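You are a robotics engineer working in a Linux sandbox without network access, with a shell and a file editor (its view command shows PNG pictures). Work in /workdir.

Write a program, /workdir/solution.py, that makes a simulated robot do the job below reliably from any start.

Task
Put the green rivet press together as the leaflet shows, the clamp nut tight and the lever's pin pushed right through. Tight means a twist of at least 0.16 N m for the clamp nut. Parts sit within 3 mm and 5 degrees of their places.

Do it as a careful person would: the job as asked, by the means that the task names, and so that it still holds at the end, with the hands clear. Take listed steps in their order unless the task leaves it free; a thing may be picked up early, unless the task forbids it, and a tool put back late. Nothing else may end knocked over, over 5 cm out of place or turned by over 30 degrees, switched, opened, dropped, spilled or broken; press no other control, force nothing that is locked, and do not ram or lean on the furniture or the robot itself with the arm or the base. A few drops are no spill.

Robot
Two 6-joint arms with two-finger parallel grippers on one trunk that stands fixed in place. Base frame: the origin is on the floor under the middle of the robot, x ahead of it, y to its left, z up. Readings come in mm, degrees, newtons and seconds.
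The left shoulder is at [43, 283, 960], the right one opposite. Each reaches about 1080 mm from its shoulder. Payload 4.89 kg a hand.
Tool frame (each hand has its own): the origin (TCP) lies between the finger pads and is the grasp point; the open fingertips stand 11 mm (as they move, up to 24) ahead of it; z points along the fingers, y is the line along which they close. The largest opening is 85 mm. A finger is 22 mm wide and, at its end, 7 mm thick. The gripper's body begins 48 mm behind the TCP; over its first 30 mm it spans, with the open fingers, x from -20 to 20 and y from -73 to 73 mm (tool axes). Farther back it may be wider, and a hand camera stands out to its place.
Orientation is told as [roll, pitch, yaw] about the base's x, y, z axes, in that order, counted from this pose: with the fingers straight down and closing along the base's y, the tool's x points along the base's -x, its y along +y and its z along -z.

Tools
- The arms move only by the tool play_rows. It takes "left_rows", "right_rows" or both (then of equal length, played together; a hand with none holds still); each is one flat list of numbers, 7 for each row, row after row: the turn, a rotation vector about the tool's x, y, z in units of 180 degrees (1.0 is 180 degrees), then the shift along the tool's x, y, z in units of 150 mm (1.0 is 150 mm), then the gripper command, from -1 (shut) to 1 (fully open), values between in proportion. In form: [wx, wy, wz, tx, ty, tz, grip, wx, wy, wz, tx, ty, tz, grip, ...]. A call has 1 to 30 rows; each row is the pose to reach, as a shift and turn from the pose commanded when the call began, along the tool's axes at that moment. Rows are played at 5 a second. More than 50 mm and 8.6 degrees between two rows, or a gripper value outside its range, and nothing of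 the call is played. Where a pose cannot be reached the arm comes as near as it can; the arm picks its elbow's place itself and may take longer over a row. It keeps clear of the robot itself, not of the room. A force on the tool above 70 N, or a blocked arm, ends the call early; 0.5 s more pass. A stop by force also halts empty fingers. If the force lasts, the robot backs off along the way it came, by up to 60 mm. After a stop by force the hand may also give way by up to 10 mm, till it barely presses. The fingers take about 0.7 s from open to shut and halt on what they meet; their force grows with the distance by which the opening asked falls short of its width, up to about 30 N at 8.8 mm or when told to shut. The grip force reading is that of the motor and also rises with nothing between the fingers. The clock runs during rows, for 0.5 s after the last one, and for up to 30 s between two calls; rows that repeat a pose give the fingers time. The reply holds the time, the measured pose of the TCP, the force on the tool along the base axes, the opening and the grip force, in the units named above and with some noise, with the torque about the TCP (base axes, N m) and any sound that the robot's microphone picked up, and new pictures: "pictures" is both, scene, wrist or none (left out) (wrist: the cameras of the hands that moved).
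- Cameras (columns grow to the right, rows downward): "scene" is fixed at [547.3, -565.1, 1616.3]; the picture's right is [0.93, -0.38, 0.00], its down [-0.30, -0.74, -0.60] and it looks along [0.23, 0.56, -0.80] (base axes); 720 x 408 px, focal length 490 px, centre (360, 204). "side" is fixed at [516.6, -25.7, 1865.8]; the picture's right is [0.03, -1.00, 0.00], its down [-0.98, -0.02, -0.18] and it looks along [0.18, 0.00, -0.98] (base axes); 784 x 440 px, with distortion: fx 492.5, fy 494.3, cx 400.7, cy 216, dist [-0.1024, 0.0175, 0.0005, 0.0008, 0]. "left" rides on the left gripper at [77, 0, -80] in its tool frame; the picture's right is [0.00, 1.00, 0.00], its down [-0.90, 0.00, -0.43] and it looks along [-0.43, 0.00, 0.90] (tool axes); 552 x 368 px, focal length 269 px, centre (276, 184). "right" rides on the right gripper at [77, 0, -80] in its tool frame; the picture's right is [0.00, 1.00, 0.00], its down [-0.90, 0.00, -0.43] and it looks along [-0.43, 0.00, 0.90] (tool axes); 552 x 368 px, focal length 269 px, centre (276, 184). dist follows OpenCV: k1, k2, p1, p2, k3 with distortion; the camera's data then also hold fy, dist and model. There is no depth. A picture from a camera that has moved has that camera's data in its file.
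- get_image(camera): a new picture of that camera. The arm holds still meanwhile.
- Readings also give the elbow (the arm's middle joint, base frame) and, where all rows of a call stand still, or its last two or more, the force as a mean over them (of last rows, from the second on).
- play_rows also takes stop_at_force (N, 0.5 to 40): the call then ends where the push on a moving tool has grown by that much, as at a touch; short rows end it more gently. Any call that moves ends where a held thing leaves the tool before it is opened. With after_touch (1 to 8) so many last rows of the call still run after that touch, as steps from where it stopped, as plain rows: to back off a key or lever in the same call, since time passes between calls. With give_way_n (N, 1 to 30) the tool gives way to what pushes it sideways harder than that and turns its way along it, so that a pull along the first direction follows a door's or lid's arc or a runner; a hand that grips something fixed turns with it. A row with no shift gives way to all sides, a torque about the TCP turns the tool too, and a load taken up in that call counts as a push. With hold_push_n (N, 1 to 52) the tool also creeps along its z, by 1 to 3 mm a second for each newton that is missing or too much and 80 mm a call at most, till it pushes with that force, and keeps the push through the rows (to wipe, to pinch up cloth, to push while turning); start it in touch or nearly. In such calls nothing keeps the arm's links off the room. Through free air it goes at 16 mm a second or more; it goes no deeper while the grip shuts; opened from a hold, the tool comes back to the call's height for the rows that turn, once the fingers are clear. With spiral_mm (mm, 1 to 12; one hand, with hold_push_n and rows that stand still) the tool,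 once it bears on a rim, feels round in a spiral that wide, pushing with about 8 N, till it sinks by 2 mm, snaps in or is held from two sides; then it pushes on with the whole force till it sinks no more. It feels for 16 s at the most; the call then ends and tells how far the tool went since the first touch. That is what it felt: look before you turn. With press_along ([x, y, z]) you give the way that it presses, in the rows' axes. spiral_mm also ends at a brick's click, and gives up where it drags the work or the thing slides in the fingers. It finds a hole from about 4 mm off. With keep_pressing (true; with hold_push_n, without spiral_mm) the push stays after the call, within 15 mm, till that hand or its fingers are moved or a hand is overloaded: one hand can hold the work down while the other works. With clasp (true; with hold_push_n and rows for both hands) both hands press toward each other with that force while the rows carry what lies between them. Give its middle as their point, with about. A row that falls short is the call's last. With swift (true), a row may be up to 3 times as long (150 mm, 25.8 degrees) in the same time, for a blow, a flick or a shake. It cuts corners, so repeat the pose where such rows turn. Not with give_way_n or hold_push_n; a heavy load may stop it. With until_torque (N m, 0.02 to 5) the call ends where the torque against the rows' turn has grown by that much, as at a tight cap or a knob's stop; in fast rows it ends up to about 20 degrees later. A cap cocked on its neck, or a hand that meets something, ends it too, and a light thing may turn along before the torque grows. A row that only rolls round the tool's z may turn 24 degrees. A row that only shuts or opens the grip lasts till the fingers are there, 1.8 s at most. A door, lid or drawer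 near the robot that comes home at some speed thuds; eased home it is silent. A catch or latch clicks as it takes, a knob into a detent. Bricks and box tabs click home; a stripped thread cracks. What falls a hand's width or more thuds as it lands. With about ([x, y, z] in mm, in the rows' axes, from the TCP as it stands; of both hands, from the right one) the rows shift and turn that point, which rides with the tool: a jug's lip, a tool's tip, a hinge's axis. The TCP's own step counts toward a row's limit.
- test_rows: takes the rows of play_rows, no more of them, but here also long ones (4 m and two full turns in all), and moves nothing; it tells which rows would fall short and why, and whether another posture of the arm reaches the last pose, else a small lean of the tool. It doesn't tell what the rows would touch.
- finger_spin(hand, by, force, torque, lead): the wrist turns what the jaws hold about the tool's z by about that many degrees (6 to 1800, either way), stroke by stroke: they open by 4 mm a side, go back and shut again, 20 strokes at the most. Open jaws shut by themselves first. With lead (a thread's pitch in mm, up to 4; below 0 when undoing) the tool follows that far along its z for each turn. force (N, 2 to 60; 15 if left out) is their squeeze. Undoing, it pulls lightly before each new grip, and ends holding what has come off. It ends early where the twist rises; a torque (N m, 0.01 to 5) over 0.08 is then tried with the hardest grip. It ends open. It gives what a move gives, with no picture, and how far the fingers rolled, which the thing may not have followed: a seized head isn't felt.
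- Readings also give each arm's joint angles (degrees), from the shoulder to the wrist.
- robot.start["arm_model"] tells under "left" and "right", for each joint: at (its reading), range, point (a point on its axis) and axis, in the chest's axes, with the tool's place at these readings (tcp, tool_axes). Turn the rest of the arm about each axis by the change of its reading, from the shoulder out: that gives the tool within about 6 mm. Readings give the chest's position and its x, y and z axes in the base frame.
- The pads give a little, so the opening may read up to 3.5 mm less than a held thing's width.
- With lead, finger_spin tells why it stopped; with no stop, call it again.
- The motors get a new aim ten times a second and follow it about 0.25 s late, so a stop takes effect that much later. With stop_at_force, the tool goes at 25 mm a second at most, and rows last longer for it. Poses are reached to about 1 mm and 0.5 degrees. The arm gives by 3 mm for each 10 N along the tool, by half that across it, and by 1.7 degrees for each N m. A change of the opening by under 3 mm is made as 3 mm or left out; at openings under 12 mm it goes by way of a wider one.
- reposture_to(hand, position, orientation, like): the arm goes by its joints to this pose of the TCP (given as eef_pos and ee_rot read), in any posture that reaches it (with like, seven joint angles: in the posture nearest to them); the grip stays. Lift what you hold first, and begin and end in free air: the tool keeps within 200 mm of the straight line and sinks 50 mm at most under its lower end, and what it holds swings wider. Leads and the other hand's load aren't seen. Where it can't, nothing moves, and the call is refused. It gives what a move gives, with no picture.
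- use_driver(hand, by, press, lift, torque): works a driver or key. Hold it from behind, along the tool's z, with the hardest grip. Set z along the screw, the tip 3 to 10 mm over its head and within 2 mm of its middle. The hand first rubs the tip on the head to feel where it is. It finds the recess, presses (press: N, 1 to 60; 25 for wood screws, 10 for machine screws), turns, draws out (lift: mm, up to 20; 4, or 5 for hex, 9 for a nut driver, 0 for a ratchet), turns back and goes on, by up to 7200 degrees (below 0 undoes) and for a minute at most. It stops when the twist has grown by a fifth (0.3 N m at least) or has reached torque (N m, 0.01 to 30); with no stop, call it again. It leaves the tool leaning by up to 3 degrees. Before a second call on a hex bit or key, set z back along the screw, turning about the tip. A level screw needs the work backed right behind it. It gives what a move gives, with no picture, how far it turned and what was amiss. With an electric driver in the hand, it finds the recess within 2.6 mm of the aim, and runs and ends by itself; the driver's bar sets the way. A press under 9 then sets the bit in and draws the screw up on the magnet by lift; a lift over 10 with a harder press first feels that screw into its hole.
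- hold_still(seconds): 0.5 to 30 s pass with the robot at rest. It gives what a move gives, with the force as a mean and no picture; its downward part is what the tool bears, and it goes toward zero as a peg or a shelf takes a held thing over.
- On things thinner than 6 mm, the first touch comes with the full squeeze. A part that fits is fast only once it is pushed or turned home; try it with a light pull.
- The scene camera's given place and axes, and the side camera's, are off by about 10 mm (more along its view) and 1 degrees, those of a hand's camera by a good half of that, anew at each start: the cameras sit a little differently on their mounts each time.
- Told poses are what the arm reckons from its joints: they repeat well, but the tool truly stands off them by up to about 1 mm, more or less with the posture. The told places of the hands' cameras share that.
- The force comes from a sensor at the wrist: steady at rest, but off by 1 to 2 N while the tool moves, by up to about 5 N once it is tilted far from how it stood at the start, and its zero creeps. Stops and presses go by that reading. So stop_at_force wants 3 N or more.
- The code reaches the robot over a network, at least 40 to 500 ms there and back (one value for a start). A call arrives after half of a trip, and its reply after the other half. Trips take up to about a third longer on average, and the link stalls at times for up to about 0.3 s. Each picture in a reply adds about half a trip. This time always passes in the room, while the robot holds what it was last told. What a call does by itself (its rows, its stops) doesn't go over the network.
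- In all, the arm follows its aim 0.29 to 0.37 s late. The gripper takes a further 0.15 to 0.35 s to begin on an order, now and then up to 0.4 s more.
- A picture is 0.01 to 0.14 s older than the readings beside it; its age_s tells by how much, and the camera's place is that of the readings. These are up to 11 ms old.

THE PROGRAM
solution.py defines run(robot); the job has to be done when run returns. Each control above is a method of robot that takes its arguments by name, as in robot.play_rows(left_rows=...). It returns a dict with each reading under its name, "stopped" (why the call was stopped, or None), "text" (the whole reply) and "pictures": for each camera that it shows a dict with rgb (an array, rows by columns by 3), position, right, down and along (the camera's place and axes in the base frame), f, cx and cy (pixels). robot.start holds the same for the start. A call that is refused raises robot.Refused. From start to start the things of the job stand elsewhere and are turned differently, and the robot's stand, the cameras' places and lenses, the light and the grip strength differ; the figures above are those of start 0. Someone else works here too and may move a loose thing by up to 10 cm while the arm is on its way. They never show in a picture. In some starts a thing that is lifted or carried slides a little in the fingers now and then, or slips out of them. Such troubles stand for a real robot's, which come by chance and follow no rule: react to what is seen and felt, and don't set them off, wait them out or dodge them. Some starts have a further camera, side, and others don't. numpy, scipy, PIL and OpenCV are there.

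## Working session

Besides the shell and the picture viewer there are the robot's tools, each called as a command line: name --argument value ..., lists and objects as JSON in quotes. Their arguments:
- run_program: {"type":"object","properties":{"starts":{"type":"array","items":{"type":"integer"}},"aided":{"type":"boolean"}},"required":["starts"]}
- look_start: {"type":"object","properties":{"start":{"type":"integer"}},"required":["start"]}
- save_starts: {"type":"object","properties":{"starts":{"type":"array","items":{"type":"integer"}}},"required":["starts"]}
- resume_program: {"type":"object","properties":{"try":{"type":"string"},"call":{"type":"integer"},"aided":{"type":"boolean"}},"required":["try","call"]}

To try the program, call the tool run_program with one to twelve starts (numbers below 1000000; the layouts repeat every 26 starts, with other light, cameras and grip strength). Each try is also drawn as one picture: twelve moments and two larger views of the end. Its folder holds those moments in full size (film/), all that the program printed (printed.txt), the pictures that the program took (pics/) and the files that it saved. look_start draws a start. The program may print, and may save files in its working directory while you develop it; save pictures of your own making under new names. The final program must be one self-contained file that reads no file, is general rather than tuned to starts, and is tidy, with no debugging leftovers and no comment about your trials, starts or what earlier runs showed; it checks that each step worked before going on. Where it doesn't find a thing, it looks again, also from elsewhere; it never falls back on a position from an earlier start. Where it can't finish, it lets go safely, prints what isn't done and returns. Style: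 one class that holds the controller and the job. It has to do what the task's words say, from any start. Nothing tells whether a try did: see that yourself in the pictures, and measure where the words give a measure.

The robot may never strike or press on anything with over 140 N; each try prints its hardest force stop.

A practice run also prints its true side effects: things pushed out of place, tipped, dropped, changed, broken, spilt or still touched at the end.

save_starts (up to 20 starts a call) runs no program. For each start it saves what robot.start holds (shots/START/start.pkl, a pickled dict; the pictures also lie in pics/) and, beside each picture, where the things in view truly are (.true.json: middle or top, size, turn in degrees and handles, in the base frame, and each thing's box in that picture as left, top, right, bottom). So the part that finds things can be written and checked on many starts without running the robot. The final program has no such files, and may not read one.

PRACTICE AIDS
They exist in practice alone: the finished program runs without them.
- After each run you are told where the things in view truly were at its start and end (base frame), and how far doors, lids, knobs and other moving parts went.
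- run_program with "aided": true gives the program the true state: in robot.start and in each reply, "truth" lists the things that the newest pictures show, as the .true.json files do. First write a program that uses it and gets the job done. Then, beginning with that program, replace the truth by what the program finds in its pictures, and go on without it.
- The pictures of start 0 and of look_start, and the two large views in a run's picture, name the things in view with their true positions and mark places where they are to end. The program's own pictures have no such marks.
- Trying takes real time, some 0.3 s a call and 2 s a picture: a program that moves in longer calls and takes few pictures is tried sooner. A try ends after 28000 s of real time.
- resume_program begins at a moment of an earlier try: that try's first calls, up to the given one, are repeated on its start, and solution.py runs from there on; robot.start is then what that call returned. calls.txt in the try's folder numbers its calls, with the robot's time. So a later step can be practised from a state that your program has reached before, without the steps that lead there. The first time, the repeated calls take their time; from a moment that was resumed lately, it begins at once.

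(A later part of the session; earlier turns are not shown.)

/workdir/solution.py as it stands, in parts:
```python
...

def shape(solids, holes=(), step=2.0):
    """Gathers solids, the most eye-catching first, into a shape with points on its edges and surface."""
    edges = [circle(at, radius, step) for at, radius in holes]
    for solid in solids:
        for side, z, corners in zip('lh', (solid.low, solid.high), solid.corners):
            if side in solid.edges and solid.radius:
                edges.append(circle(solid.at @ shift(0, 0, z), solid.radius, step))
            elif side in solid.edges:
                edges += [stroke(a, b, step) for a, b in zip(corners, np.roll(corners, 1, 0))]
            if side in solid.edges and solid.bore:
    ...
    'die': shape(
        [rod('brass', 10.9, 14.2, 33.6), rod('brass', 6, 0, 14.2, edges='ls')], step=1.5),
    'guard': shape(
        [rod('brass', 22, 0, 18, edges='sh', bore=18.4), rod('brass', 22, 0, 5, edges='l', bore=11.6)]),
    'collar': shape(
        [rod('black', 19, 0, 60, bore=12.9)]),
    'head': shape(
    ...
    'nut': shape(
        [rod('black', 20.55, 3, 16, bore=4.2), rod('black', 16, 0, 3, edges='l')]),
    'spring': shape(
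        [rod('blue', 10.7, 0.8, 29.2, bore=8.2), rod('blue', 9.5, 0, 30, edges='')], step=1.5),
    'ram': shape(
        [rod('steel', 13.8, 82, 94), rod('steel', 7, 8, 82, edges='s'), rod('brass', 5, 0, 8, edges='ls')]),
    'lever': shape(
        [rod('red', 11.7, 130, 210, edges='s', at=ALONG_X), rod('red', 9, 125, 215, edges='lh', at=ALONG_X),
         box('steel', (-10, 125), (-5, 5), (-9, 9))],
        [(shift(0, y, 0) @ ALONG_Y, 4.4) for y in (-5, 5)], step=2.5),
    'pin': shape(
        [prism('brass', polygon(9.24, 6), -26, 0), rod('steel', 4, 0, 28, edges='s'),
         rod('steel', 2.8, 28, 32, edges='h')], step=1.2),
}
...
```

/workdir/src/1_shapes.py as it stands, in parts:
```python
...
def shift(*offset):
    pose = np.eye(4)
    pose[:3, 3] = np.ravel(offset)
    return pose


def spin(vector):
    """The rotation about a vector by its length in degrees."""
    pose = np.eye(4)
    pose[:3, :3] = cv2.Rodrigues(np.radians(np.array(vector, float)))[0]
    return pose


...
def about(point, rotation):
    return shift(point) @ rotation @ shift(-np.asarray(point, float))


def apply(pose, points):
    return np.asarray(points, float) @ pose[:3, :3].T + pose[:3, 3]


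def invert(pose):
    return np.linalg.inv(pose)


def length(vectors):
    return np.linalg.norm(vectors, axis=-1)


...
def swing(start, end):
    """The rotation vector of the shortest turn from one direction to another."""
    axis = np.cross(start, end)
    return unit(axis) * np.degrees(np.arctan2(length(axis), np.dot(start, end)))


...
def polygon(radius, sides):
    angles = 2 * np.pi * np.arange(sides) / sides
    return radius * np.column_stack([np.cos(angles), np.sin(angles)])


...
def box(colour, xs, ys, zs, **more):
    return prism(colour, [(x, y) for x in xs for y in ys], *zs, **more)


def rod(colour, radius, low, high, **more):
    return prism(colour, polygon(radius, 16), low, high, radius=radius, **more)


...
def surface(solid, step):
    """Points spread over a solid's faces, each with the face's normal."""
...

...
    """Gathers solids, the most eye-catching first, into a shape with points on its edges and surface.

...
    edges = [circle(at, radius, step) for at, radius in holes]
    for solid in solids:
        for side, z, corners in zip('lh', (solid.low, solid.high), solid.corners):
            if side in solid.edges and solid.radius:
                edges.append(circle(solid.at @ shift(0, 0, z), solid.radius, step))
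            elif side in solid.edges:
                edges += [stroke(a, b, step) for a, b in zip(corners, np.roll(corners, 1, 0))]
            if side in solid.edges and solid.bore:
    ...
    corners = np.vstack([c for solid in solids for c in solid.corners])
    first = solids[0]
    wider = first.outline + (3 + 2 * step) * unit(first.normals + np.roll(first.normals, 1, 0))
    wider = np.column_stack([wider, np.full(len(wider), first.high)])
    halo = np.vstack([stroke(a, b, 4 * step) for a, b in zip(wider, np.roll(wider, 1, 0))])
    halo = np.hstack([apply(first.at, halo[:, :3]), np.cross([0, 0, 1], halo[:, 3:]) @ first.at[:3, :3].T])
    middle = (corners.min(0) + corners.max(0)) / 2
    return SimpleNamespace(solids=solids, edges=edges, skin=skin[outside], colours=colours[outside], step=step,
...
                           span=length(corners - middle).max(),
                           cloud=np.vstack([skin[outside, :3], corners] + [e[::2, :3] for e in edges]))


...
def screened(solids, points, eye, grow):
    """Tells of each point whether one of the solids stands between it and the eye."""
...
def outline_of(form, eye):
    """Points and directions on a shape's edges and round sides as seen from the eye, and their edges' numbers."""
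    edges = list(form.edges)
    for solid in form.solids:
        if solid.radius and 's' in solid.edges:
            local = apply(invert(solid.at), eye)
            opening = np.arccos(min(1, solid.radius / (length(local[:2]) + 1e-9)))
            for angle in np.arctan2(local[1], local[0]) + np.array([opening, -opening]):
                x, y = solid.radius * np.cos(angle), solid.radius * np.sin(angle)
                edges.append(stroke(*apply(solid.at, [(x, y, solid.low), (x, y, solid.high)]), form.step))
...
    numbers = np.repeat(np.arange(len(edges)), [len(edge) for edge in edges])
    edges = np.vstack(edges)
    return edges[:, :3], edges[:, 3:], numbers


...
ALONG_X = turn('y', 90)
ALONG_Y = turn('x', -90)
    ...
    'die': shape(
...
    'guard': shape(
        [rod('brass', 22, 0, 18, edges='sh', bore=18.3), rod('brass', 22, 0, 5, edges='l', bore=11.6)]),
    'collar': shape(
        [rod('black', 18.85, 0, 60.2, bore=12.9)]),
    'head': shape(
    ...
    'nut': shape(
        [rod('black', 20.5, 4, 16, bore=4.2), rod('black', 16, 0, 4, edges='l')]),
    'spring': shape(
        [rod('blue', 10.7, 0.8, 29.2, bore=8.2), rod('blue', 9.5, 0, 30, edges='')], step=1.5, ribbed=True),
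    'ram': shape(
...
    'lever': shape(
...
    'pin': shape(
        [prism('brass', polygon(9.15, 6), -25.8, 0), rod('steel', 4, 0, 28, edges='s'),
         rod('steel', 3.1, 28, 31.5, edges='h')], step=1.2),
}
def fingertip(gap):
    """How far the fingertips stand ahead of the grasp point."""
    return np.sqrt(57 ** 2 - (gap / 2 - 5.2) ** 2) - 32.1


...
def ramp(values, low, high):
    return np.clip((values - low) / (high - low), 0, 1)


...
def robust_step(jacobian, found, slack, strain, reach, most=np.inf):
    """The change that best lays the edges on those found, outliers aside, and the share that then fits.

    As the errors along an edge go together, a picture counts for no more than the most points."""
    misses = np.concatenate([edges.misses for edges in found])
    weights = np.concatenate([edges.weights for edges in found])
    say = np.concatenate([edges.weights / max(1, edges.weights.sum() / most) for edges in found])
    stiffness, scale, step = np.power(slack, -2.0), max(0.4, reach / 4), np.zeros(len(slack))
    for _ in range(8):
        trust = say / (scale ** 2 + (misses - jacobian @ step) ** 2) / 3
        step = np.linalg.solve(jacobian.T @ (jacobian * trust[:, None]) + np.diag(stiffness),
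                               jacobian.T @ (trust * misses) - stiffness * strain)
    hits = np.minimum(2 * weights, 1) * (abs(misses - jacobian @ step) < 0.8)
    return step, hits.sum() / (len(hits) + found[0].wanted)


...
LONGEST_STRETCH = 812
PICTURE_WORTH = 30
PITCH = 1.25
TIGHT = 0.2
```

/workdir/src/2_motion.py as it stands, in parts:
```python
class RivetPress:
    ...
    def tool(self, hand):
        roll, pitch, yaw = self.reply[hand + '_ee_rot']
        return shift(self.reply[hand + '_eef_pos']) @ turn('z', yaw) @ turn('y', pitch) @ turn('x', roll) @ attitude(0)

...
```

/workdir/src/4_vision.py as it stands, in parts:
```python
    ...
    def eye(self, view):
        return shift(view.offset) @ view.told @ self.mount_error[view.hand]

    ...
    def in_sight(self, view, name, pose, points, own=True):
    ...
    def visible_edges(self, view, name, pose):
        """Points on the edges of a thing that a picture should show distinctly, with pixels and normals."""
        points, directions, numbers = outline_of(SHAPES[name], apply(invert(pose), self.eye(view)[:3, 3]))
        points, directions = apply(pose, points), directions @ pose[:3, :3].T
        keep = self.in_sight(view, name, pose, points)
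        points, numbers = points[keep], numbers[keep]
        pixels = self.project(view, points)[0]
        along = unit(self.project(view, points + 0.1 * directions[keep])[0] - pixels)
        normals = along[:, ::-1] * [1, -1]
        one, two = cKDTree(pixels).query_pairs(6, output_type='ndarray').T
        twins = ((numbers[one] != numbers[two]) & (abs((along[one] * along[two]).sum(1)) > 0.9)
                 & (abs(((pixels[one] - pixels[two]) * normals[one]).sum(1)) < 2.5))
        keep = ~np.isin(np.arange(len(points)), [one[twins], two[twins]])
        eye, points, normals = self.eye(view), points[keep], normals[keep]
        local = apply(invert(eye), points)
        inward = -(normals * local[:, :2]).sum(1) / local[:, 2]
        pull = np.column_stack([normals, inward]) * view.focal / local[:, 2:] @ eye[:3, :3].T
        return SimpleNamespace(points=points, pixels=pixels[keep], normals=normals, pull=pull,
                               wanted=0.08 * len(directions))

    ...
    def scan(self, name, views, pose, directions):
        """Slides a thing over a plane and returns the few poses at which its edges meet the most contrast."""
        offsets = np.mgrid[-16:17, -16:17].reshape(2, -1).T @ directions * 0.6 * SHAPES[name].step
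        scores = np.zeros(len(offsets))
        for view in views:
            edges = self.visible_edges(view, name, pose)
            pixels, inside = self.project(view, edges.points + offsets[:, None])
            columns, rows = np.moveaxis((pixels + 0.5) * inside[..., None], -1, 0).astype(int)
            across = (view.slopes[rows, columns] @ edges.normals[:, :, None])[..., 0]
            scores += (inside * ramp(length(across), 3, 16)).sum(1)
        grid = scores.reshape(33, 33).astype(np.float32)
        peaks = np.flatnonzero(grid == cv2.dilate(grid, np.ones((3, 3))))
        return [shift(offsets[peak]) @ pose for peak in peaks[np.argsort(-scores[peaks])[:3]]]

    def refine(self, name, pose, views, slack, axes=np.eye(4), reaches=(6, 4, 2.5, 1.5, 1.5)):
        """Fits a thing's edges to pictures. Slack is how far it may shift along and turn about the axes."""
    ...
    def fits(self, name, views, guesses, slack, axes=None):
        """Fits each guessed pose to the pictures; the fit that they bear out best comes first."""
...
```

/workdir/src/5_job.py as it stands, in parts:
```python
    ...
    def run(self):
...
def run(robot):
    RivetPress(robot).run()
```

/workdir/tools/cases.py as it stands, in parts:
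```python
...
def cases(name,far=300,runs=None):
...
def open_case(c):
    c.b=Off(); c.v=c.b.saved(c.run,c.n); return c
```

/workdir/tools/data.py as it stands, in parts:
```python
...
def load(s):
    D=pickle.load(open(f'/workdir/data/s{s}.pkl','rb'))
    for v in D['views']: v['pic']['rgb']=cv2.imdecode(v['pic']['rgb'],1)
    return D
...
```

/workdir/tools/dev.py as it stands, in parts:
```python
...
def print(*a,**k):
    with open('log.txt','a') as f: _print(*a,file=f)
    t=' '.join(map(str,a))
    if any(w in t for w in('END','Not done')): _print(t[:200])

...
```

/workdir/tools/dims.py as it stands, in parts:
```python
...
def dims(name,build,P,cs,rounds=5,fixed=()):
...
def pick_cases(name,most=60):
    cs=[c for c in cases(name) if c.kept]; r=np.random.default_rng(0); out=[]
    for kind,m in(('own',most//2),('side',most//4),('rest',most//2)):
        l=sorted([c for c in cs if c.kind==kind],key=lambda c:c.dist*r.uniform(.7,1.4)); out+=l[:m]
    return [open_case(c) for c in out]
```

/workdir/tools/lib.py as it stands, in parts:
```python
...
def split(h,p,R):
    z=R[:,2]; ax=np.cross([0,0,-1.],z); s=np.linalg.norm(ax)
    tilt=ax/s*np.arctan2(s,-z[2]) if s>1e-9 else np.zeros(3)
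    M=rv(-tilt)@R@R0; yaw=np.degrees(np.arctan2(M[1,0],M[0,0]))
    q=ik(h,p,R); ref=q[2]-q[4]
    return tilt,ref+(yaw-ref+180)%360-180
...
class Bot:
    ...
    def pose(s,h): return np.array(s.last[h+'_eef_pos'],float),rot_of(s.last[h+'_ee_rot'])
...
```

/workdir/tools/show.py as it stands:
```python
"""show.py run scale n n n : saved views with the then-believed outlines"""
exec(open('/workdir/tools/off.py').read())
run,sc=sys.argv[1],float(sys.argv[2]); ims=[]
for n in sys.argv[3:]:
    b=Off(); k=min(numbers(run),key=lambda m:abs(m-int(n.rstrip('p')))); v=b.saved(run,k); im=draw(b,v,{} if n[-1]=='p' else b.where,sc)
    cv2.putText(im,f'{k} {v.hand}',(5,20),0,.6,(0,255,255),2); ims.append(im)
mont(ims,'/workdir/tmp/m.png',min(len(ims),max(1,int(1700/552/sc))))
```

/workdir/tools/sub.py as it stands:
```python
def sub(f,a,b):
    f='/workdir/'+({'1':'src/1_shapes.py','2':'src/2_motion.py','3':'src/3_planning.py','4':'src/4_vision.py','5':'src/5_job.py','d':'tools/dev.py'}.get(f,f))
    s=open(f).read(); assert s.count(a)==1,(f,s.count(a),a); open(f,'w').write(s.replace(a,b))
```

```bash
cd /workdir; cp -r src old/src_c4; cat tools/sub.py; export OMP_NUM_THREADS=1 OPENBLAS_NUM_THREADS=1; cat > tmp/e1.py <<'E'
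exec(open('/workdir/tools/sub.py').read())
sub('1',"""        [rod('brass', 10.9, 14.2, 33.6), rod('brass', 6, 0, 14.2, edges='ls')], step=1.5),""",
"""        [rod('brass', 10.95, 14.1, 32.6), rod('brass', 9.5, 32.6, 34.3, edges='h'),
         rod('brass', 5.8, 1, 14.1, edges='ls'), rod('brass', 4.8, 0, 1, edges='')], step=1.5),""")
sub('1',"""edges='sh', bore=18.4)""","""edges='sh', bore=18.3)""")
sub('1',"""[rod('black', 19, 0, 60, bore=12.9)]""","""[rod('black', 18.85, 0, 60.2, bore=12.9)]""")
sub('1',"""[rod('black', 20.55, 3, 16, bore=4.2), rod('black', 16, 0, 3, edges='l')]""","""[rod('black', 20.5, 4, 16, bore=4.2), rod('black', 16, 0, 4, edges='l')]""")
sub('1',"""rod('blue', 9.5, 0, 30, edges='')], step=1.5),""","""rod('blue', 9.5, 0, 30, edges='')], step=1.5, ribbed=True),""")
sub('1',"""        [rod('steel', 13.8, 82, 94), rod('steel', 7, 8, 82, edges='s'), rod('brass', 5, 0, 8, edges='ls')]),""",
"""        [rod('steel', 13.9, 82.1, 93.1), rod('steel', 13, 93.1, 94.2, edges='h'), rod('steel', 6.9, 12, 82.1, edges='s'),
         rod('brass', 5.4, 0.8, 8, edges='ls'), rod('steel', 6, 8, 12, edges=''), rod('brass', 4.6, 0, 1, edges='')]),""")
sub('1',"""        [rod('red', 11.7, 130, 210, edges='s', at=ALONG_X), rod('red', 9, 125, 215, edges='lh', at=ALONG_X),
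         box('steel', (-10, 125), (-5, 5), (-9, 9))],
        [(shift(0, y, 0) @ ALONG_Y, 4.4) for y in (-5, 5)], step=2.5),""",
"""        [rod('red', 11.85, 126, 210, edges='ls', at=ALONG_X), rod('red', 9, 210, 215.5, edges='h', at=ALONG_X),
         box('steel', (-10.1, 129), (-4.9, 4.9), (-8.7, 8.7))],
        [(shift(0, y, 0) @ ALONG_Y, 4.6) for y in (-4.9, 4.9)], step=2.5),""")
sub('1',"""polygon(9.24, 6), -26, 0)""","""polygon(9.15, 6), -25.8, 0)""")
sub('1',"""rod('steel', 2.8, 28, 32, edges='h')""","""rod('steel', 3.1, 28, 31.5, edges='h')""")
sub('1','''def shape(solids, holes=(), step=2.0):
    """Gathers solids, the most eye-catching first, into a shape with points on its edges and surface."""''',
'''def shape(solids, holes=(), step=2.0, ribbed=False):
    """Gathers solids, the most eye-catching first, into a shape with points on its edges and surface.

    Of a ribbed shape only the silhouette is to be trusted."""''')
sub('1',"""corners=corners, halo=halo, middle=middle,""","""corners=corners, halo=halo, middle=middle, ribbed=ribbed,""")
sub('1',"""    numbers = np.repeat(np.arange(len(edges)), [len(edge) for edge in edges])
    edges = np.vstack(edges)
""","""    if form.ribbed:
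        edges = [edge[~screened(form.solids, 2 * edge[:, :3] - eye, eye, -0.25)] for edge in edges]
    numbers = np.repeat(np.arange(len(edges)), [len(edge) for edge in edges])
    edges = np.vstack(edges)
""")
E
python tmp/e1.py; sed -i "s/'lever':(102.5,0,0)/'lever':(103,0,0)/" tools/cases.py; cat > tmp/t27.py <<'E'
exec(open('/workdir/tools/dims.py').read())
def spring(r,lo,hi): return shape([rod('blue',r,lo,hi),rod('blue',9.5,0,30,edges='')],step=1.5,ribbed=True)
dims('spring',spring,dict(r=10.7,lo=.8,hi=29.2),pick_cases('spring',80),6)
E
python tmp/t27.py
```

```text
def sub(f,a,b):
    f='/workdir/'+({'1':'src/1_shapes.py','2':'src/2_motion.py','3':'src/3_planning.py','4':'src/4_vision.py','5':'src/5_job.py','d':'tools/dev.py'}.get(f,f))
    s=open(f).read(); assert s.count(a)==1,(f,s.count(a),a); open(f,'w').write(s.replace(a,b))
spring 66 sup 0.584 r=10.60 lo=1.31 hi=29.35
spring 66 sup 0.667 r=10.61 lo=1.53 hi=29.44
spring 66 sup 0.694 r=10.62 lo=1.59 hi=29.43
spring 66 sup 0.709 r=10.62 lo=1.61 hi=29.42
spring 66 sup 0.709 r=10.63 lo=1.62 hi=29.42
spring 66 sup 0.712 r=10.63 lo=1.62 hi=29.41
  sd [0.03, 0.15, 0.13]
   own 40 mean [-0.01, 0.1, 0.08, 0.0, 0.01, 0.0] sd [0.35, 0.41, 0.43, 0.03, 0.04, 0.0]
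   side 7 mean [0.1, 0.03, -0.37, -0.02, 0.02, 0.0] sd [0.26, 0.33, 0.4, 0.02, 0.02, 0.0]
   rest 40 mean [-0.07, 0.18, -0.01, 0.01, 0.01, 0.0] sd [0.32, 0.41, 0.32, 0.03, 0.04, 0.0]
```

```bash
cd /workdir; export OMP_NUM_THREADS=1 OPENBLAS_NUM_THREADS=1; cat > tmp/e2.py <<'E'
exec(open('/workdir/tools/sub.py').read())
sub('1',"""[rod('blue', 10.7, 0.8, 29.2, bore=8.2), rod('blue', 9.5, 0, 30, edges='')]""","""[rod('blue', 10.65, 1.4, 29.2, bore=8.2), rod('blue', 8.5, 0, 30, edges='')]""")
sub('1',"""    hits = np.minimum(2 * weights, 1) * (abs(misses - jacobian @ step) < 0.8)
    return step, hits.sum() / (len(hits) + found[0].wanted)""",
"""    hits = np.minimum(2 * weights, 1) * (abs(misses - jacobian @ step) < 0.8)
    shares = np.concatenate([edges.shares for edges in found])
    return step, hits @ shares / (shares.sum() + found[0].wanted)""")
sub('4',"""        points, directions = apply(pose, points), directions @ pose[:3, :3].T
        keep = self.in_sight(view, name, pose, points)
""","""        points, directions = apply(pose, points), directions @ pose[:3, :3].T
        wanted = 0.08 * np.minimum(np.bincount(numbers), EDGE_WORTH).sum()
        keep = self.in_sight(view, name, pose, points)
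""")
sub('4',"""        eye, points, normals = self.eye(view), points[keep], normals[keep]
""","""        eye, points, normals, numbers = self.eye(view), points[keep], normals[keep], numbers[keep]
""")
sub('4',"""        return SimpleNamespace(points=points, pixels=pixels[keep], normals=normals, pull=pull,
                               wanted=0.08 * len(directions))""",
"""        return SimpleNamespace(points=points, pixels=pixels[keep], normals=normals, pull=pull, wanted=wanted,
                               shares=np.minimum(1, EDGE_WORTH / np.bincount(numbers)[numbers]))""")
sub('4',"""scores += (inside * ramp(length(across), 3, 16)).sum(1)""","""scores += (inside * ramp(length(across), 3, 16)) @ edges.shares""")
sub('1',"""PICTURE_WORTH = 30
""","""PICTURE_WORTH = 30
EDGE_WORTH = 14
""")
E
python tmp/e2.py
cat > tmp/t28.py <<'E'
"""how the hypotheses score on in-hand views: kept / shifted / free"""
exec(open('/workdir/tools/cases.py').read())
TIP={'die':(0,0,0),'spring':(0,0,0),'nut':(0,0,0),'ram':(0,0,0),'guard':(0,0,0),'collar':(0,0,0),'pin':(0,0,32),'lever':(0,0,0),'head':(0,0,0)}
def errs(name,c,p):
    d=(apply(p,TIP[name])-apply(c.pose,TIP[name]))@c.pose[:3,:3]; tilt=length(swing(p[:3,2],c.pose[:3,2]))
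    return d,tilt
for name in sys.argv[1:]:
    cs=[c for c in cases(name) if c.kind=='own']; seen={}
    for c in cs:
        key=(c.run,np.round(invert(open_case(c).v.tools[c.hand])@c.plan,1).tobytes(),c.kept); seen[key]=seen.get(key,0)+1
        if seen[key]>3: continue
        b,v=c.b,c.v; load=b.held[c.hand]; tool=v.tools[c.hand]; pose=c.plan; views=[v]; t0=time.time()
        kept=b.refine(name,pose,views,(1,.5,.7,.15,.15+.8*(name=='lever'),.15),tool)
        sh=b.fits(name,views,b.scan(name,views,pose,tool[:3,[0,2]].T),(3,.5,3,.15,.15+.8*(name=='lever'),.15),tool)[0]
        pads,guesses=apply(tool,(0,0,fingertip(load.width)-6)),[]
        for angle in (0,-3,3,-7,7,-14,14,-24,24):
            tilted=about(pads,spin(tool[:3,1]*angle))@pose; guesses+=[tilted]+b.scan(name,views,tilted,tool[:3,[0,2]].T)[:1]
        fr=b.fits(name,views,guesses,(3,.5,3,.15,3,.15),tool)[0]
        print(name,c.run[-2:],c.n,'K' if c.kept and length((c.plan-c.pose)[:3,3])<4 else 'MOVED',' | '.join('%.2f %s %.1f'%(f.support,*errs(name,c,f.pose)) for f in(kept,sh,fr)))
E
(python tmp/t28.py die spring ram > tmp/o1.txt &  python tmp/t28.py nut guard collar head > tmp/o2.txt; wait); cat tmp/o1.txt | sed 's/  */ /g; s/\[ /[/g; s/ \]/]/g'
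```

```text
die t1 99 K 0.78 [0.5 -0. 0.9] 0.0 | 0.79 [-0.2 -0. 1.7] 0.0 | 0.79 [-0.1 -0. 1.5] 0.1
die t1 102 K 0.76 [0.9 -0. 0.9] 0.0 | 0.76 [0.3 -0. 1.7] 0.0 | 0.76 [0.6 0. 1.1] 0.4
die t1 104 K 0.77 [0.8 0.4 0.6] 0.0 | 0.77 [0.2 0.5 1.4] 0.0 | 0.77 [-1.8 0.5 4.4] 1.1
die t2 92 K 0.74 [0.7 -0.1 0.5] 0.0 | 0.74 [0.8 -0.1 0.4] 0.0 | 0.74 [0.9 -0.1 0.2] 0.2
die t2 95 K 0.74 [0.3 -0. 0.3] 0.0 | 0.75 [-0.2 -0. 0.9] 0.0 | 0.75 [-0.1 -0. 0.9] 0.1
die t2 97 K 0.75 [0.3 0. 0.3] 0.0 | 0.75 [0. 0. 0.6] 0.0 | 0.75 [-0.1 0. 0.8] 0.1
die t3 95 K 0.73 [0.1 1.4 0.3] 0.0 | 0.73 [0.5 1.7 -0.2] 0.0 | 0.73 [0.5 1.7 0.1] 0.6
die t3 98 K 0.72 [-0.3 0.2 1.] 0.0 | 0.72 [-0.3 0.2 1.] 0.0 | 0.73 [-0.1 0.4 0.7] 0.1
die t3 100 K 0.72 [0. 1.1 1.] 0.0 | 0.73 [0.1 1.2 0.8] 0.0 | 0.72 [0.2 1.4 0.7] 0.1
die t4 106 K 0.77 [0.6 0.1 0.8] 0.0 | 0.76 [0.3 0.1 1.1] 0.0 | 0.76 [0.3 0.1 0.9] 0.6
die t4 110 K 0.73 [1.1 0.3 0.5] 0.0 | 0.72 [0.5 0.3 1.2] 0.0 | 0.73 [1. 0.3 0.3] 0.7
die t4 112 K 0.73 [0.9 -0.5 0.] 0.1 | 0.74 [0.2 -0.5 0.7] 0.0 | 0.72 [0.8 -0.5 -0.3] 0.8
die t5 100 K 0.76 [0.3 0.2 0.3] 0.0 | 0.76 [0.2 0.2 0.4] 0.0 | 0.76 [0.3 0.2 0.4] 0.3
die t5 103 K 0.72 [0.4 0.6 0.1] 0.0 | 0.72 [0.6 0.6 -0.1] 0.0 | 0.71 [0.5 0.6 0.2] 0.3
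die t5 105 K 0.76 [0.6 0. -0.2] 0.0 | 0.76 [0.6 -0. -0.2] 0.0 | 0.76 [0.7 0. -0.3] 0.0
die t5 127 MOVED 0.37 [4. -0.2 -0.] 7.8 | 0.49 [-5.9 -0.1 9.1] 7.7 | 0.77 [0. -0. 0.5] 0.2
die t5 129 MOVED 0.35 [4.7 0.7 -0.6] 8.3 | 0.49 [-4.8 0.8 8.1] 8.2 | 0.76 [0.5 0.8 0.1] 0.5
die t5 131 MOVED 0.39 [4.7 0.8 -0.7] 8.3 | 0.51 [-4.6 0.8 7.9] 8.2 | 0.76 [0.8 0.9 -0.2] 0.4
die t6 98 K 0.72 [0.9 0.3 -0.1] 0.0 | 0.73 [0.1 0.3 0.7] 0.0 | 0.74 [0.5 0.3 0.1] 0.4
die t6 102 K 0.71 [0. 0.3 -0.4] 0.0 | 0.71 [-0.7 0.2 0.4] 0.0 | 0.72 [-0.5 0.2 -0.] 0.4
die t6 104 K 0.74 [0.5 0.5 -0.3] 0.0 | 0.75 [-0.2 0.5 0.5] 0.0 | 0.75 [-0.1 0.5 0.1] 0.5
die t6 122 MOVED 0.24 [14. 0.2 -4.2] 27.0 | 0.31 [20.4 0.1 7.7] 27.0 | 0.68 [-0.4 0.3 0.3] 0.2
die t6 124 MOVED 0.17 [10.6 0.3 -5.9] 18.7 | 0.34 [19.4 0.2 5.] 18.7 | 0.76 [-2.4 0.4 0.7] 8.2
die t6 126 MOVED 0.18 [10.8 0.2 -5.9] 18.7 | 0.34 [19.1 0.3 5.1] 18.7 | 0.76 [-2.5 0.5 0.7] 8.2
die t6 191 K 0.70 [0.2 -0.2 -0.7] 0.0 | 0.70 [0.2 -0.3 -0.8] 0.0 | 0.67 [0.2 -0.1 -0.6] 0.2
die t6 195 K 0.69 [0.1 -0.1 -1.8] 0.0 | 0.69 [0.1 0.2 -1.5] 0.0 | 0.70 [0.1 -0.3 -2.1] 0.4
die t6 214 K 0.65 [-0.4 -1. 0.5] 0.0 | 0.67 [-0.4 -0.6 0.6] 0.0 | 0.66 [-0.4 -0.4 0.6] 0.7
die t6 218 K 0.68 [0.8 0.3 -0.1] 0.0 | 0.72 [0.8 1.2 -0.] 0.0 | 0.71 [0.8 0.5 -0.1] 0.0
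die t6 220 K 0.67 [0.9 0.6 0.2] 0.0 | 0.70 [0.9 1.5 0.4] 0.0 | 0.69 [0.9 1.1 0.3] 0.3
die t6 224 K 0.66 [0.6 0.7 0.1] 0.0 | 0.70 [0.7 1.6 0.3] 0.0 | 0.70 [0.6 0.1 -0.6] 3.7
die t7 93 K 0.77 [0.6 -0.6 0.6] 0.0 | 0.77 [0.5 -0.6 0.6] 0.0 | 0.78 [0.3 -0.5 0.6] 0.4
die t7 96 K 0.75 [0.5 0.1 -0.1] 0.0 | 0.75 [0.2 0.2 0.2] 0.0 | 0.76 [0.2 0.2 -0.] 0.5
die t7 98 K 0.78 [0.2 -0.5 0.6] 0.1 | 0.78 [-0.1 -0.5 0.9] 0.0 | 0.76 [-0.1 -0.5 0.5] 0.6
die t8 98 K 0.78 [0.5 -0.5 -1.4] 0.0 | 0.78 [0.3 -0.5 -1.1] 0.0 | 0.78 [0.1 -0.5 -0.8] 0.1
die t8 102 K 0.80 [0.2 -0.1 -0.7] 0.0 | 0.80 [0.1 -0.1 -0.6] 0.0 | 0.80 [3.6 -0.1 -6.3] 2.4
die t8 104 K 0.81 [0.5 -0.1 -0.9] 0.0 | 0.82 [0.4 -0.1 -0.8] 0.0 | 0.82 [0.4 -0.1 -1.1] 0.4
die t8 122 MOVED 0.17 [10.5 -0.3 -6.8] 19.8 | 0.31 [9.3 -0.2 6.9] 19.7 | 0.52 [-3.5 -0.2 2.6] 5.3
die t8 124 MOVED 0.19 [7.2 -0.4 -7.7] 12.5 | 0.35 [8.4 -0.6 3.6] 12.5 | 0.82 [-2.4 -0.1 -1.2] 8.6
die t8 126 MOVED 0.17 [6.9 -1. -7.3] 12.5 | 0.31 [7. -1.2 4.4] 12.5 | 0.83 [-2.6 -0.8 -0.9] 8.6
spring t2 359 MOVED 0.34 [2.1 -0.6 9.1] 0.0 | 0.89 [0.2 -0.1 1.4] 0.0 | 0.89 [0. 0. 1.6] 0.4
spring t2 365 MOVED 0.33 [1.2 -1.6 9.1] 0.0 | 0.81 [0. -0.4 0.2] 0.0 | 0.79 [-0.8 0.2 3.] 6.5
spring t2 367 MOVED 0.29 [1.8 -0.3 9.] 0.0 | 0.82 [0.5 0.4 -0.] 0.0 | 0.76 [-0.9 1.3 3.] 2.1
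spring t2 389 MOVED 0.36 [1.3 0.2 -11.8] 4.0 | 0.82 [6.7 -3.4 -5.2] 4.0 | 0.82 [6.7 -3.4 -5.1] 3.4
spring t2 393 MOVED 0.39 [4.2 -2.2 -11.5] 1.8 | 0.71 [11.2 -6.9 -12.7] 1.7 | 0.64 [15.7 -9.1 -21.8] 0.0
spring t2 396 MOVED 0.38 [4.2 -2.3 -11.5] 1.8 | 0.70 [9. -5.7 -4.2] 1.8 | 0.71 [9.1 -5.9 -3.9] 4.4
spring t3 366 K 0.69 [-0.3 0.2 0.9] 0.0 | 0.65 [0.1 0.8 0.1] 0.0 | 0.74 [-1.3 -1.1 5.4] 13.8
spring t3 370 K 0.66 [-0.5 -0.7 1.4] 0.0 | 0.69 [0.9 1.4 -1.9] 0.0 | 0.75 [0.8 1.2 -0.2] 7.2
spring t3 372 K 0.71 [-0.4 -1. 0.6] 0.0 | 0.70 [1. 0.9 -2.3] 0.0 | 0.70 [-0.4 -1. 0.5] 0.5
spring t4 354 K 0.65 [0.8 0.2 1.] 0.0 | 0.74 [0.4 0.1 1.4] 0.0 | 0.79 [-1.4 -0.4 5.6] 10.7
spring t4 358 K 0.72 [0.1 0.2 0.4] 0.0 | 0.73 [0. 0.2 0.5] 0.0 | 0.73 [-1.6 -0.4 3.5] 3.6
spring t4 360 K 0.77 [0.8 0.2 0.3] 0.0 | 0.77 [0.9 0.3 0.2] 0.0 | 0.79 [-0.8 -0.3 3.5] 4.4
spring t5 418 K 0.73 [0.2 0.3 -0.1] 0.0 | 0.72 [-0.2 0.2 0.3] 0.0 | 0.79 [-2.2 -0.4 5.3] 13.9
spring t5 423 K 0.69 [0.3 -0.2 0.4] 0.0 | 0.77 [-0.7 -0.3 1.5] 0.0 | 0.78 [-0.6 -0.3 2.3] 4.6
spring t6 488 K 0.79 [-1. 0.5 0.8] 0.0 | 0.74 [-1.2 0.6 1.] 0.0 | 0.74 [-1. 0.5 1.1] 2.2
spring t6 493 K 0.64 [-0. 0.7 0.] 0.0 | 0.84 [-1.9 1.3 1.8] 0.0 | 0.79 [-1.1 1.1 1.9] 4.5
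spring t6 495 K 0.64 [0.2 -0.1 -0.6] 0.0 | 0.80 [-1.6 0.5 1.1] 0.0 | 0.79 [-3. 0.9 1.5] 4.3
spring t7 362 K 0.74 [0.8 0.8 -0.7] 0.0 | 0.80 [0.2 0.3 -0.3] 0.0 | 0.79 [4.3 4.3 -1.] 21.9
spring t7 366 K 0.53 [0.8 0.9 -1.] 0.0 | 0.60 [0.3 0.5 -0.7] 0.0 | 0.70 [1.7 1.8 -1.3] 2.6
spring t7 368 K 0.78 [1.6 1.2 -0.9] 0.0 | 0.82 [1.4 1. -0.8] 0.0 | 0.80 [1.5 1.1 -0.7] 0.8
spring t8 416 K 0.70 [1.7 0.7 -1.5] 0.0 | 0.77 [1.1 1.1 -0.7] 0.0 | 0.79 [-1.4 2.3 5.6] 15.0
spring t8 420 K 0.65 [2.2 -0.7 -2.9] 0.0 | 0.67 [2.1 -0.7 -2.8] 0.0 | 0.77 [1.8 -0.6 -1.2] 6.2
spring t8 422 K 0.62 [1.3 -0.8 -2.4] 0.0 | 0.76 [-0.3 0.1 0.1] 0.0 | 0.74 [-0.5 0.2 2.8] 13.9
ram t3 438 K 0.81 [0.1 0.1 0.8] 0.0 | 0.81 [-0. 0.1 0.9] 0.0 | 0.81 [-0.5 0.1 1.6] 0.1
ram t3 442 K 0.80 [0.1 0.5 1.1] 0.0 | 0.82 [-0.7 0.5 2.] 0.0 | 0.81 [-0.3 0.5 1.1] 0.3
ram t4 400 K 0.68 [0.7 0.6 0.6] 0.1 | 0.73 [-0.7 0.6 1.9] 0.1 | 0.73 [-0.2 0.6 1.1] 0.2
ram t4 403 K 0.69 [1.7 0.3 -0.1] 0.1 | 0.72 [0.7 0.3 0.6] 0.1 | 0.73 [4.5 0.3 3.1] 3.5
ram t5 441 K 0.81 [1.1 -0. -1.] 0.0 | 0.81 [1.7 -0. -1.5] 0.0 | 0.85 [0.8 -0. -0.6] 0.0
ram t5 444 K 0.70 [0.6 1.1 -1.1] 0.1 | 0.73 [0.1 1.1 -0.5] 0.1 | 0.73 [-0. 1.1 -0.5] 0.1
ram t5 446 K 0.68 [0.6 0.3 -1.2] 0.1 | 0.71 [-0.9 0.3 0.5] 0.0 | 0.70 [-0.2 0.2 -0.5] 0.2
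ram t6 515 K 0.80 [0.6 1.3 -0.5] 0.1 | 0.82 [0.3 1. 0.1] 0.1 | 0.81 [-0.1 0.5 1.2] 0.3
ram t6 518 K 0.66 [0.7 1.4 -0.2] 0.1 | 0.80 [-0.7 -0.3 2.] 0.1 | 0.81 [-0.4 0.1 1.5] 0.1
ram t6 520 K 0.67 [0.8 0.7 0.3] 0.1 | 0.79 [-0.5 -0.8 2.3] 0.1 | 0.78 [-0.7 -1.1 2.7] 0.1
ram t7 403 K 0.80 [0.8 0.3 -0.8] 0.1 | 0.83 [-0.4 0.3 0.6] 0.1 | 0.83 [-0.6 0.3 1.1] 0.2
ram t7 406 K 0.70 [1.3 -0.1 -0.5] 0.1 | 0.75 [-1. -0.2 1.9] 0.1 | 0.77 [-0.9 -0.2 1.6] 0.2
ram t7 408 K 0.72 [0.2 -0.1 0.] 0.1 | 0.79 [-1.8 -0.2 2.2] 0.1 | 0.79 [-1.2 -0.1 0.8] 0.4
ram t8 475 K 0.79 [1.8 0.2 -1.1] 0.1 | 0.79 [1.6 0.3 -0.9] 0.1 | 0.79 [1.5 0.3 -0.9] 0.1
ram t8 478 K 0.77 [0. 0.1 -1.2] 0.1 | 0.82 [-1.2 0.7 0.4] 0.1 | 0.83 [-0.9 0.5 -0.7] 0.4
```

```bash
cd /workdir; export OMP_NUM_THREADS=1 OPENBLAS_NUM_THREADS=1; f() { sed 's/  */ /g; s/\[ /[/g; s/ \]/]/g'; }; awk '{k=$5; } {print}' tmp/o2.txt | f | awk -F'|' '{split($1,a," "); split($3,c," "); split($2,d," "); if (a[5]<0.62 || c[1]-a[5]>0.08 || d[1]-a[5]>0.08) print}'; wc -l tmp/o2.txt; (python tmp/t28.py lever > tmp/o1.txt &  python tmp/t28.py pin > tmp/o2.txt; wait); cat tmp/o1.txt | f; cat tmp/o2.txt | f | awk -F'|' '{split($1,a," "); split($3,c," "); split($2,d," "); if (a[5]<0.62 || c[1]-a[5]>0.08 || d[1]-a[5]>0.08) print}'; wc -l tmp/o2.txt
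```

```text
collar t5 189 MOVED 0.08 [0.2 -10.2 44.7] 0.0 | 0.18 [-13. -14.1 57.9] 0.0 | 0.18 [-11.2 -13.6 59.5] 2.3
head t4 190 K 0.63 [1. 0. 0.4] 0.0 | 0.64 [1. 0. 0.4] 0.0 | 0.73 [1.2 -0. 0.5] 0.4
head t8 217 K 0.56 [-1. -0.4 -1.] 0.1 | 0.56 [-1. -0.4 -1.] 0.1 | 0.59 [-0.8 -0.4 -1.] 0.2
head t8 221 K 0.56 [-1.6 0.1 -0.8] 0.0 | 0.56 [-1.6 0.1 -0.8] 0.0 | 0.56 [-1.6 0.1 -0.8] 0.1
65 tmp/o2.txt
lever t0 563 MOVED 0.47 [0.9 0.2 -3.5] 0.4 | 0.53 [2. 0.4 0.4] 0.7 | 0.74 [1. 0.5 4.8] 2.9
lever t0 566 MOVED 0.48 [0.5 1. -3.8] 0.4 | 0.55 [2. 1.2 -0.4] 0.3 | 0.74 [0.6 1.4 5.1] 3.1
lever t0 570 MOVED 0.47 [0.5 1.2 -3.7] 0.4 | 0.53 [2.2 1.2 -0.3] 0.2 | 0.72 [0.5 1.3 5.7] 3.3
lever t0 583 MOVED 0.30 [3.9 -0.1 -27.] 10.5 | 0.41 [-9.6 -0.3 -30.7] 10.6 | 0.57 [-0.6 0.6 5.2] 2.0
lever t0 593 MOVED 0.34 [5.3 0. -32.8] 13.8 | 0.44 [-7.8 -0.1 -37.6] 14.1 | 0.53 [-1. 0.9 -1.2] 1.4
lever t0 596 MOVED 0.33 [5.2 0. -32.8] 13.7 | 0.41 [-7.9 -0.1 -38.] 14.2 | 0.61 [0.9 1.2 -14.4] 7.3
lever t0 689 K 0.74 [-0.8 0.5 1.] 1.2 | 0.73 [-0.6 0.5 0.5] 0.9 | 0.75 [-0.6 0.5 2.8] 1.9
lever t0 692 MOVED 0.71 [-0.2 -0.1 4.1] 2.7 | 0.69 [0.2 -0.1 4.1] 2.6 | 0.76 [0.2 -0. 6.2] 3.5
lever t0 695 MOVED 0.73 [-0. -0. 3.9] 2.7 | 0.68 [0.4 -0.1 3.6] 2.5 | 0.76 [0.6 0. 7.2] 4.0
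lever t0 698 MOVED 0.70 [-0.3 -0. -5.9] 2.8 | 0.66 [0.1 -0. -6.1] 3.0 | 0.75 [-0. 0.1 -2.1] 1.4
lever t3 481 K 0.66 [-1.9 0.2 2.5] 0.9 | 0.72 [-0.3 0.4 0.8] 0.4 | 0.77 [0.5 0.2 3.1] 1.2
lever t3 486 MOVED 0.57 [-2.7 0.1 0.5] 0.7 | 0.53 [-17.2 0. 1.5] 0.4 | 0.72 [0.1 0.1 1.3] 0.2
lever t3 489 MOVED 0.58 [-2.3 0.2 0.7] 0.7 | 0.62 [1.3 0.1 1.7] 0.4 | 0.68 [1.2 -0.2 5.1] 1.1
lever t3 492 K 0.61 [-1.8 0.5 4.6] 1.3 | 0.63 [0.9 0.6 3.6] 1.1 | 0.71 [1.6 0.3 5.6] 1.8
lever t3 495 K 0.61 [-1.9 0.5 2.3] 0.5 | 0.63 [1.8 0.4 3.2] 0.9 | 0.66 [0.7 0.4 3.] 1.1
lever t4 468 K 0.61 [-3.8 -0.3 -2.7] 1.2 | 0.70 [-0.2 -0.3 -1.8] 0.9 | 0.67 [-0.7 -0.5 -3.7] 1.6
lever t4 471 K 0.63 [-3.3 -0. -2.9] 1.2 | 0.67 [-0.4 -0.1 -3.] 1.3 | 0.70 [-0.7 -0.3 -5.] 2.0
lever t4 475 K 0.60 [-3.1 0. -3.] 1.3 | 0.65 [-11.7 0.2 -1.4] 0.8 | 0.63 [-0.4 -0.3 -6.2] 2.6
lever t5 534 K 0.70 [-1.5 0.1 1.4] 0.8 | 0.76 [0.4 0.1 -0.6] 0.2 | 0.79 [1. 0.1 1.9] 1.1
lever t5 539 K 0.62 [-2.2 -0.2 1.6] 0.8 | 0.68 [-0.3 -0.1 -1.2] 0.0 | 0.72 [0.8 -0.2 2.2] 1.1
lever t5 542 K 0.61 [-2.3 -0.3 1.6] 0.8 | 0.68 [-0.3 -0.1 -1.4] 0.1 | 0.75 [0.8 -0.4 2.3] 1.2
lever t7 475 K 0.73 [0.1 0.4 -0.5] 0.4 | 0.73 [0.3 0.4 -0.2] 0.4 | 0.75 [0.5 0.5 -3.7] 1.9
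lever t7 480 K 0.74 [-0.8 -0. -1.1] 0.5 | 0.75 [-0.7 -0. -1.5] 0.8 | 0.75 [-0.4 0. -3.4] 1.7
lever t7 484 K 0.74 [-0.9 -0. -1.1] 0.5 | 0.75 [-0.8 -0. -1.6] 0.8 | 0.74 [-0.5 -0. -4.4] 2.1
lever t7 493 MOVED 0.19 [0.6 0.2 -19.8] 14.4 | 0.47 [6.2 0.4 -35.] 14.8 | 0.81 [-0.5 0.5 -3.2] 1.5
lever t7 503 MOVED 0.18 [0.8 0.6 -20.5] 14.7 | 0.53 [6.6 0.2 -36.2] 15.2 | 0.81 [0.9 0.3 -11.8] 4.8
lever t7 506 MOVED 0.17 [0.7 0.6 -20.7] 14.8 | 0.49 [6.6 0.2 -35.7] 15.1 | 0.80 [0.9 0.4 -12.3] 4.9
lever t7 608 K 0.71 [0.2 0.2 0.5] 0.1 | 0.74 [0.1 0.3 -0.9] 0.3 | 0.72 [0.3 0.4 -3.] 1.3
lever t7 612 K 0.72 [-0.4 -0. 0.4] 0.0 | 0.75 [-0.4 0. -0.8] 0.4 | 0.75 [0.2 0. -11.5] 4.6
lever t7 616 K 0.76 [-0.4 -0. 0.4] 0.0 | 0.77 [-0.4 -0. -0.6] 0.4 | 0.77 [-0.4 -0. -0.4] 0.2
lever t7 716 K 0.70 [0.3 -0.3 1.] 0.3 | 0.75 [0.3 -0.1 -1.6] 0.6 | 0.74 [0.3 -0.1 -2.4] 0.9
lever t7 719 K 0.77 [-0.3 -0.1 0.7] 0.1 | 0.78 [-0.4 -0.1 -1.1] 0.4 | 0.78 [-0.3 -0.1 -0.7] 0.4
lever t7 723 K 0.76 [-0.3 -0.1 0.6] 0.1 | 0.78 [-0.4 -0. -1.7] 0.7 | 0.78 [-0.4 -0.1 -0.1] 0.1
lever t7 731 MOVED 0.75 [0.4 0.4 -0.1] 0.4 | 0.77 [0.1 0.4 -3.] 1.2 | 0.77 [0.2 0.4 -3.3] 1.3
lever t7 740 MOVED 0.73 [-0. -0. -1.4] 1.3 | 0.77 [-0.2 0. -4.7] 2.1 | 0.76 [0.4 0. -12.] 5.0
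lever t7 743 MOVED 0.73 [-0. -0.1 -1.4] 1.2 | 0.76 [-0.2 -0.1 -4.7] 2.1 | 0.76 [-0.1 -0.1 -4.7] 2.2
lever t8 519 K 0.73 [-2.1 -0.1 -0.9] 0.0 | 0.80 [-0.6 -0.1 -1.7] 0.3 | 0.81 [-0.4 -0.1 -0.2] 0.2
lever t8 524 K 0.72 [-0.7 -0.3 -1.1] 0.0 | 0.79 [0.7 -0.3 -1.7] 0.2 | 0.81 [1.1 -0.3 0.5] 0.5
lever t8 527 K 0.68 [-0.8 -0.4 -0.8] 0.0 | 0.76 [0.2 -0.3 -2.3] 0.5 | 0.78 [0.9 -0.4 -0.1] 0.2
lever t8 540 MOVED 0.20 [1.7 -0.3 -23.4] 12.2 | 0.40 [3.1 -0.3 -31.9] 12.2 | 0.81 [0.8 -0.7 -5.3] 1.5
lever t8 549 MOVED 0.29 [1.7 -0.4 -24.1] 12.7 | 0.37 [3.8 -0. -31.9] 12.8 | 0.79 [0.7 -0.2 -6.2] 2.1
lever t8 552 MOVED 0.28 [1.8 -0.3 -24.2] 12.7 | 0.38 [3.8 -0. -31.9] 12.7 | 0.79 [0.6 -0.2 -6.7] 2.2
lever t8 656 K 0.74 [-2.4 0.1 -1.3] 0.1 | 0.78 [-1.2 0.1 -3.3] 0.6 | 0.80 [-2.6 0.2 -9.] 2.5
lever t8 662 K 0.74 [-1.2 -0.7 -1.4] 0.0 | 0.79 [0.2 -0.7 -3.4] 0.6 | 0.79 [0.3 -0.7 -3.8] 0.8
lever t8 667 K 0.72 [-0.9 -0.8 -1.3] 0.0 | 0.77 [0.4 -0.8 -3.3] 0.6 | 0.77 [0.6 -0.8 -2.8] 0.5
lever t8 680 MOVED 0.27 [0.6 0.3 20.5] 11.7 | 0.38 [-0.3 0.5 12.5] 11.6 | 0.79 [4.7 0.3 31.3] 19.8
lever t8 689 MOVED 0.32 [1. -0.4 -23.2] 12.5 | 0.38 [2.7 0.1 -32.5] 12.8 | 0.81 [-0.4 -0.2 -13.6] 4.7
lever t8 692 MOVED 0.34 [0.3 -0.6 -23.2] 12.5 | 0.38 [1.8 -0.1 -32.8] 12.8 | 0.80 [-0.3 -0.3 -8.2] 3.1
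pin t5 543 MOVED 0.36 [0.5 19.8 -6.5] 39.8 | 0.37 [0.3 20. -12.] 39.8 | 0.38 [0.6 17.9 -5.3] 37.1
pin t5 546 MOVED 0.36 [0.5 19.9 -6.5] 39.7 | 0.35 [0.7 19.6 -4.1] 39.7 | 0.38 [0.6 17.9 -5.5] 37.0
pin t5 549 MOVED 0.34 [0.5 19.8 -6.5] 39.7 | 0.34 [0.5 19.7 -6.7] 39.7 | 0.37 [0.6 17.8 -5.5] 37.0
pin t5 554 MOVED 0.35 [0.5 19.9 -6.5] 39.7 | 0.34 [0.7 19.6 -4.1] 39.7 | 0.38 [0.7 17.9 -5.5] 37.0
pin t5 559 MOVED 0.36 [0.7 -0.3 0.4] 3.5 | 0.33 [0.8 -2.7 1.7] 3.5 | 0.38 [0.7 -2.5 -1.1] 6.7
pin t5 561 MOVED 0.32 [1. 0.7 0.3] 1.7 | 0.36 [1. 1.1 -0.7] 1.7 | 0.40 [1. -1.2 -1.5] 4.6
pin t5 573 MOVED 0.35 [0.9 19.8 -7.1] 39.8 | 0.39 [1.1 19.6 -5.4] 39.7 | 0.37 [1.1 17.8 -6.9] 37.3
pin t5 590 MOVED 0.36 [1. -0.4 0.6] 3.2 | 0.33 [1.1 -2.4 1.8] 3.3 | 0.39 [1.1 -2.6 -0.5] 5.9
81 tmp/o2.txt
```

```bash
cd /workdir; export OMP_NUM_THREADS=1 OPENBLAS_NUM_THREADS=1; grep -E '^\[5(2[6-9]|3[0-4]) ' runs/025_start8/log.txt | grep anchor; grep -h anchor runs/025_start*/log.txt | python -c "
import sys,re,numpy as np
a=np.array([[float(x) for x in re.findall(r'-?\d+\.\d*',l.split('anchor')[1])] for l in sys.stdin]); print(len(a),a.mean(0),a.std(0),np.percentile(abs(a),[50,90,99],axis=0))"; python tools/show.py 025_start8 1.5 530 531
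```

```text
[527 1154s]     anchor right [ 0.5 -0.4  0.1]
[528 1154s]     anchor left [ 0.4 -0.1  0.2]
[530 1157s]     anchor right [ 0.5 -0.3  0.2]
[531 1157s]     anchor left [0.  0.1 0. ]
[533 1161s]     anchor right [ 0.3 -0.2  0.1]
[534 1161s]     anchor left [-0.   0.1 -0. ]
365 [ 0.02849315 -0.05424658  0.01561644] [0.43912638 0.33238828 0.34339556] [[0.3   0.2   0.2  ]
 [0.8   0.6   0.6  ]
 [1.036 0.8   1.1  ]]
```

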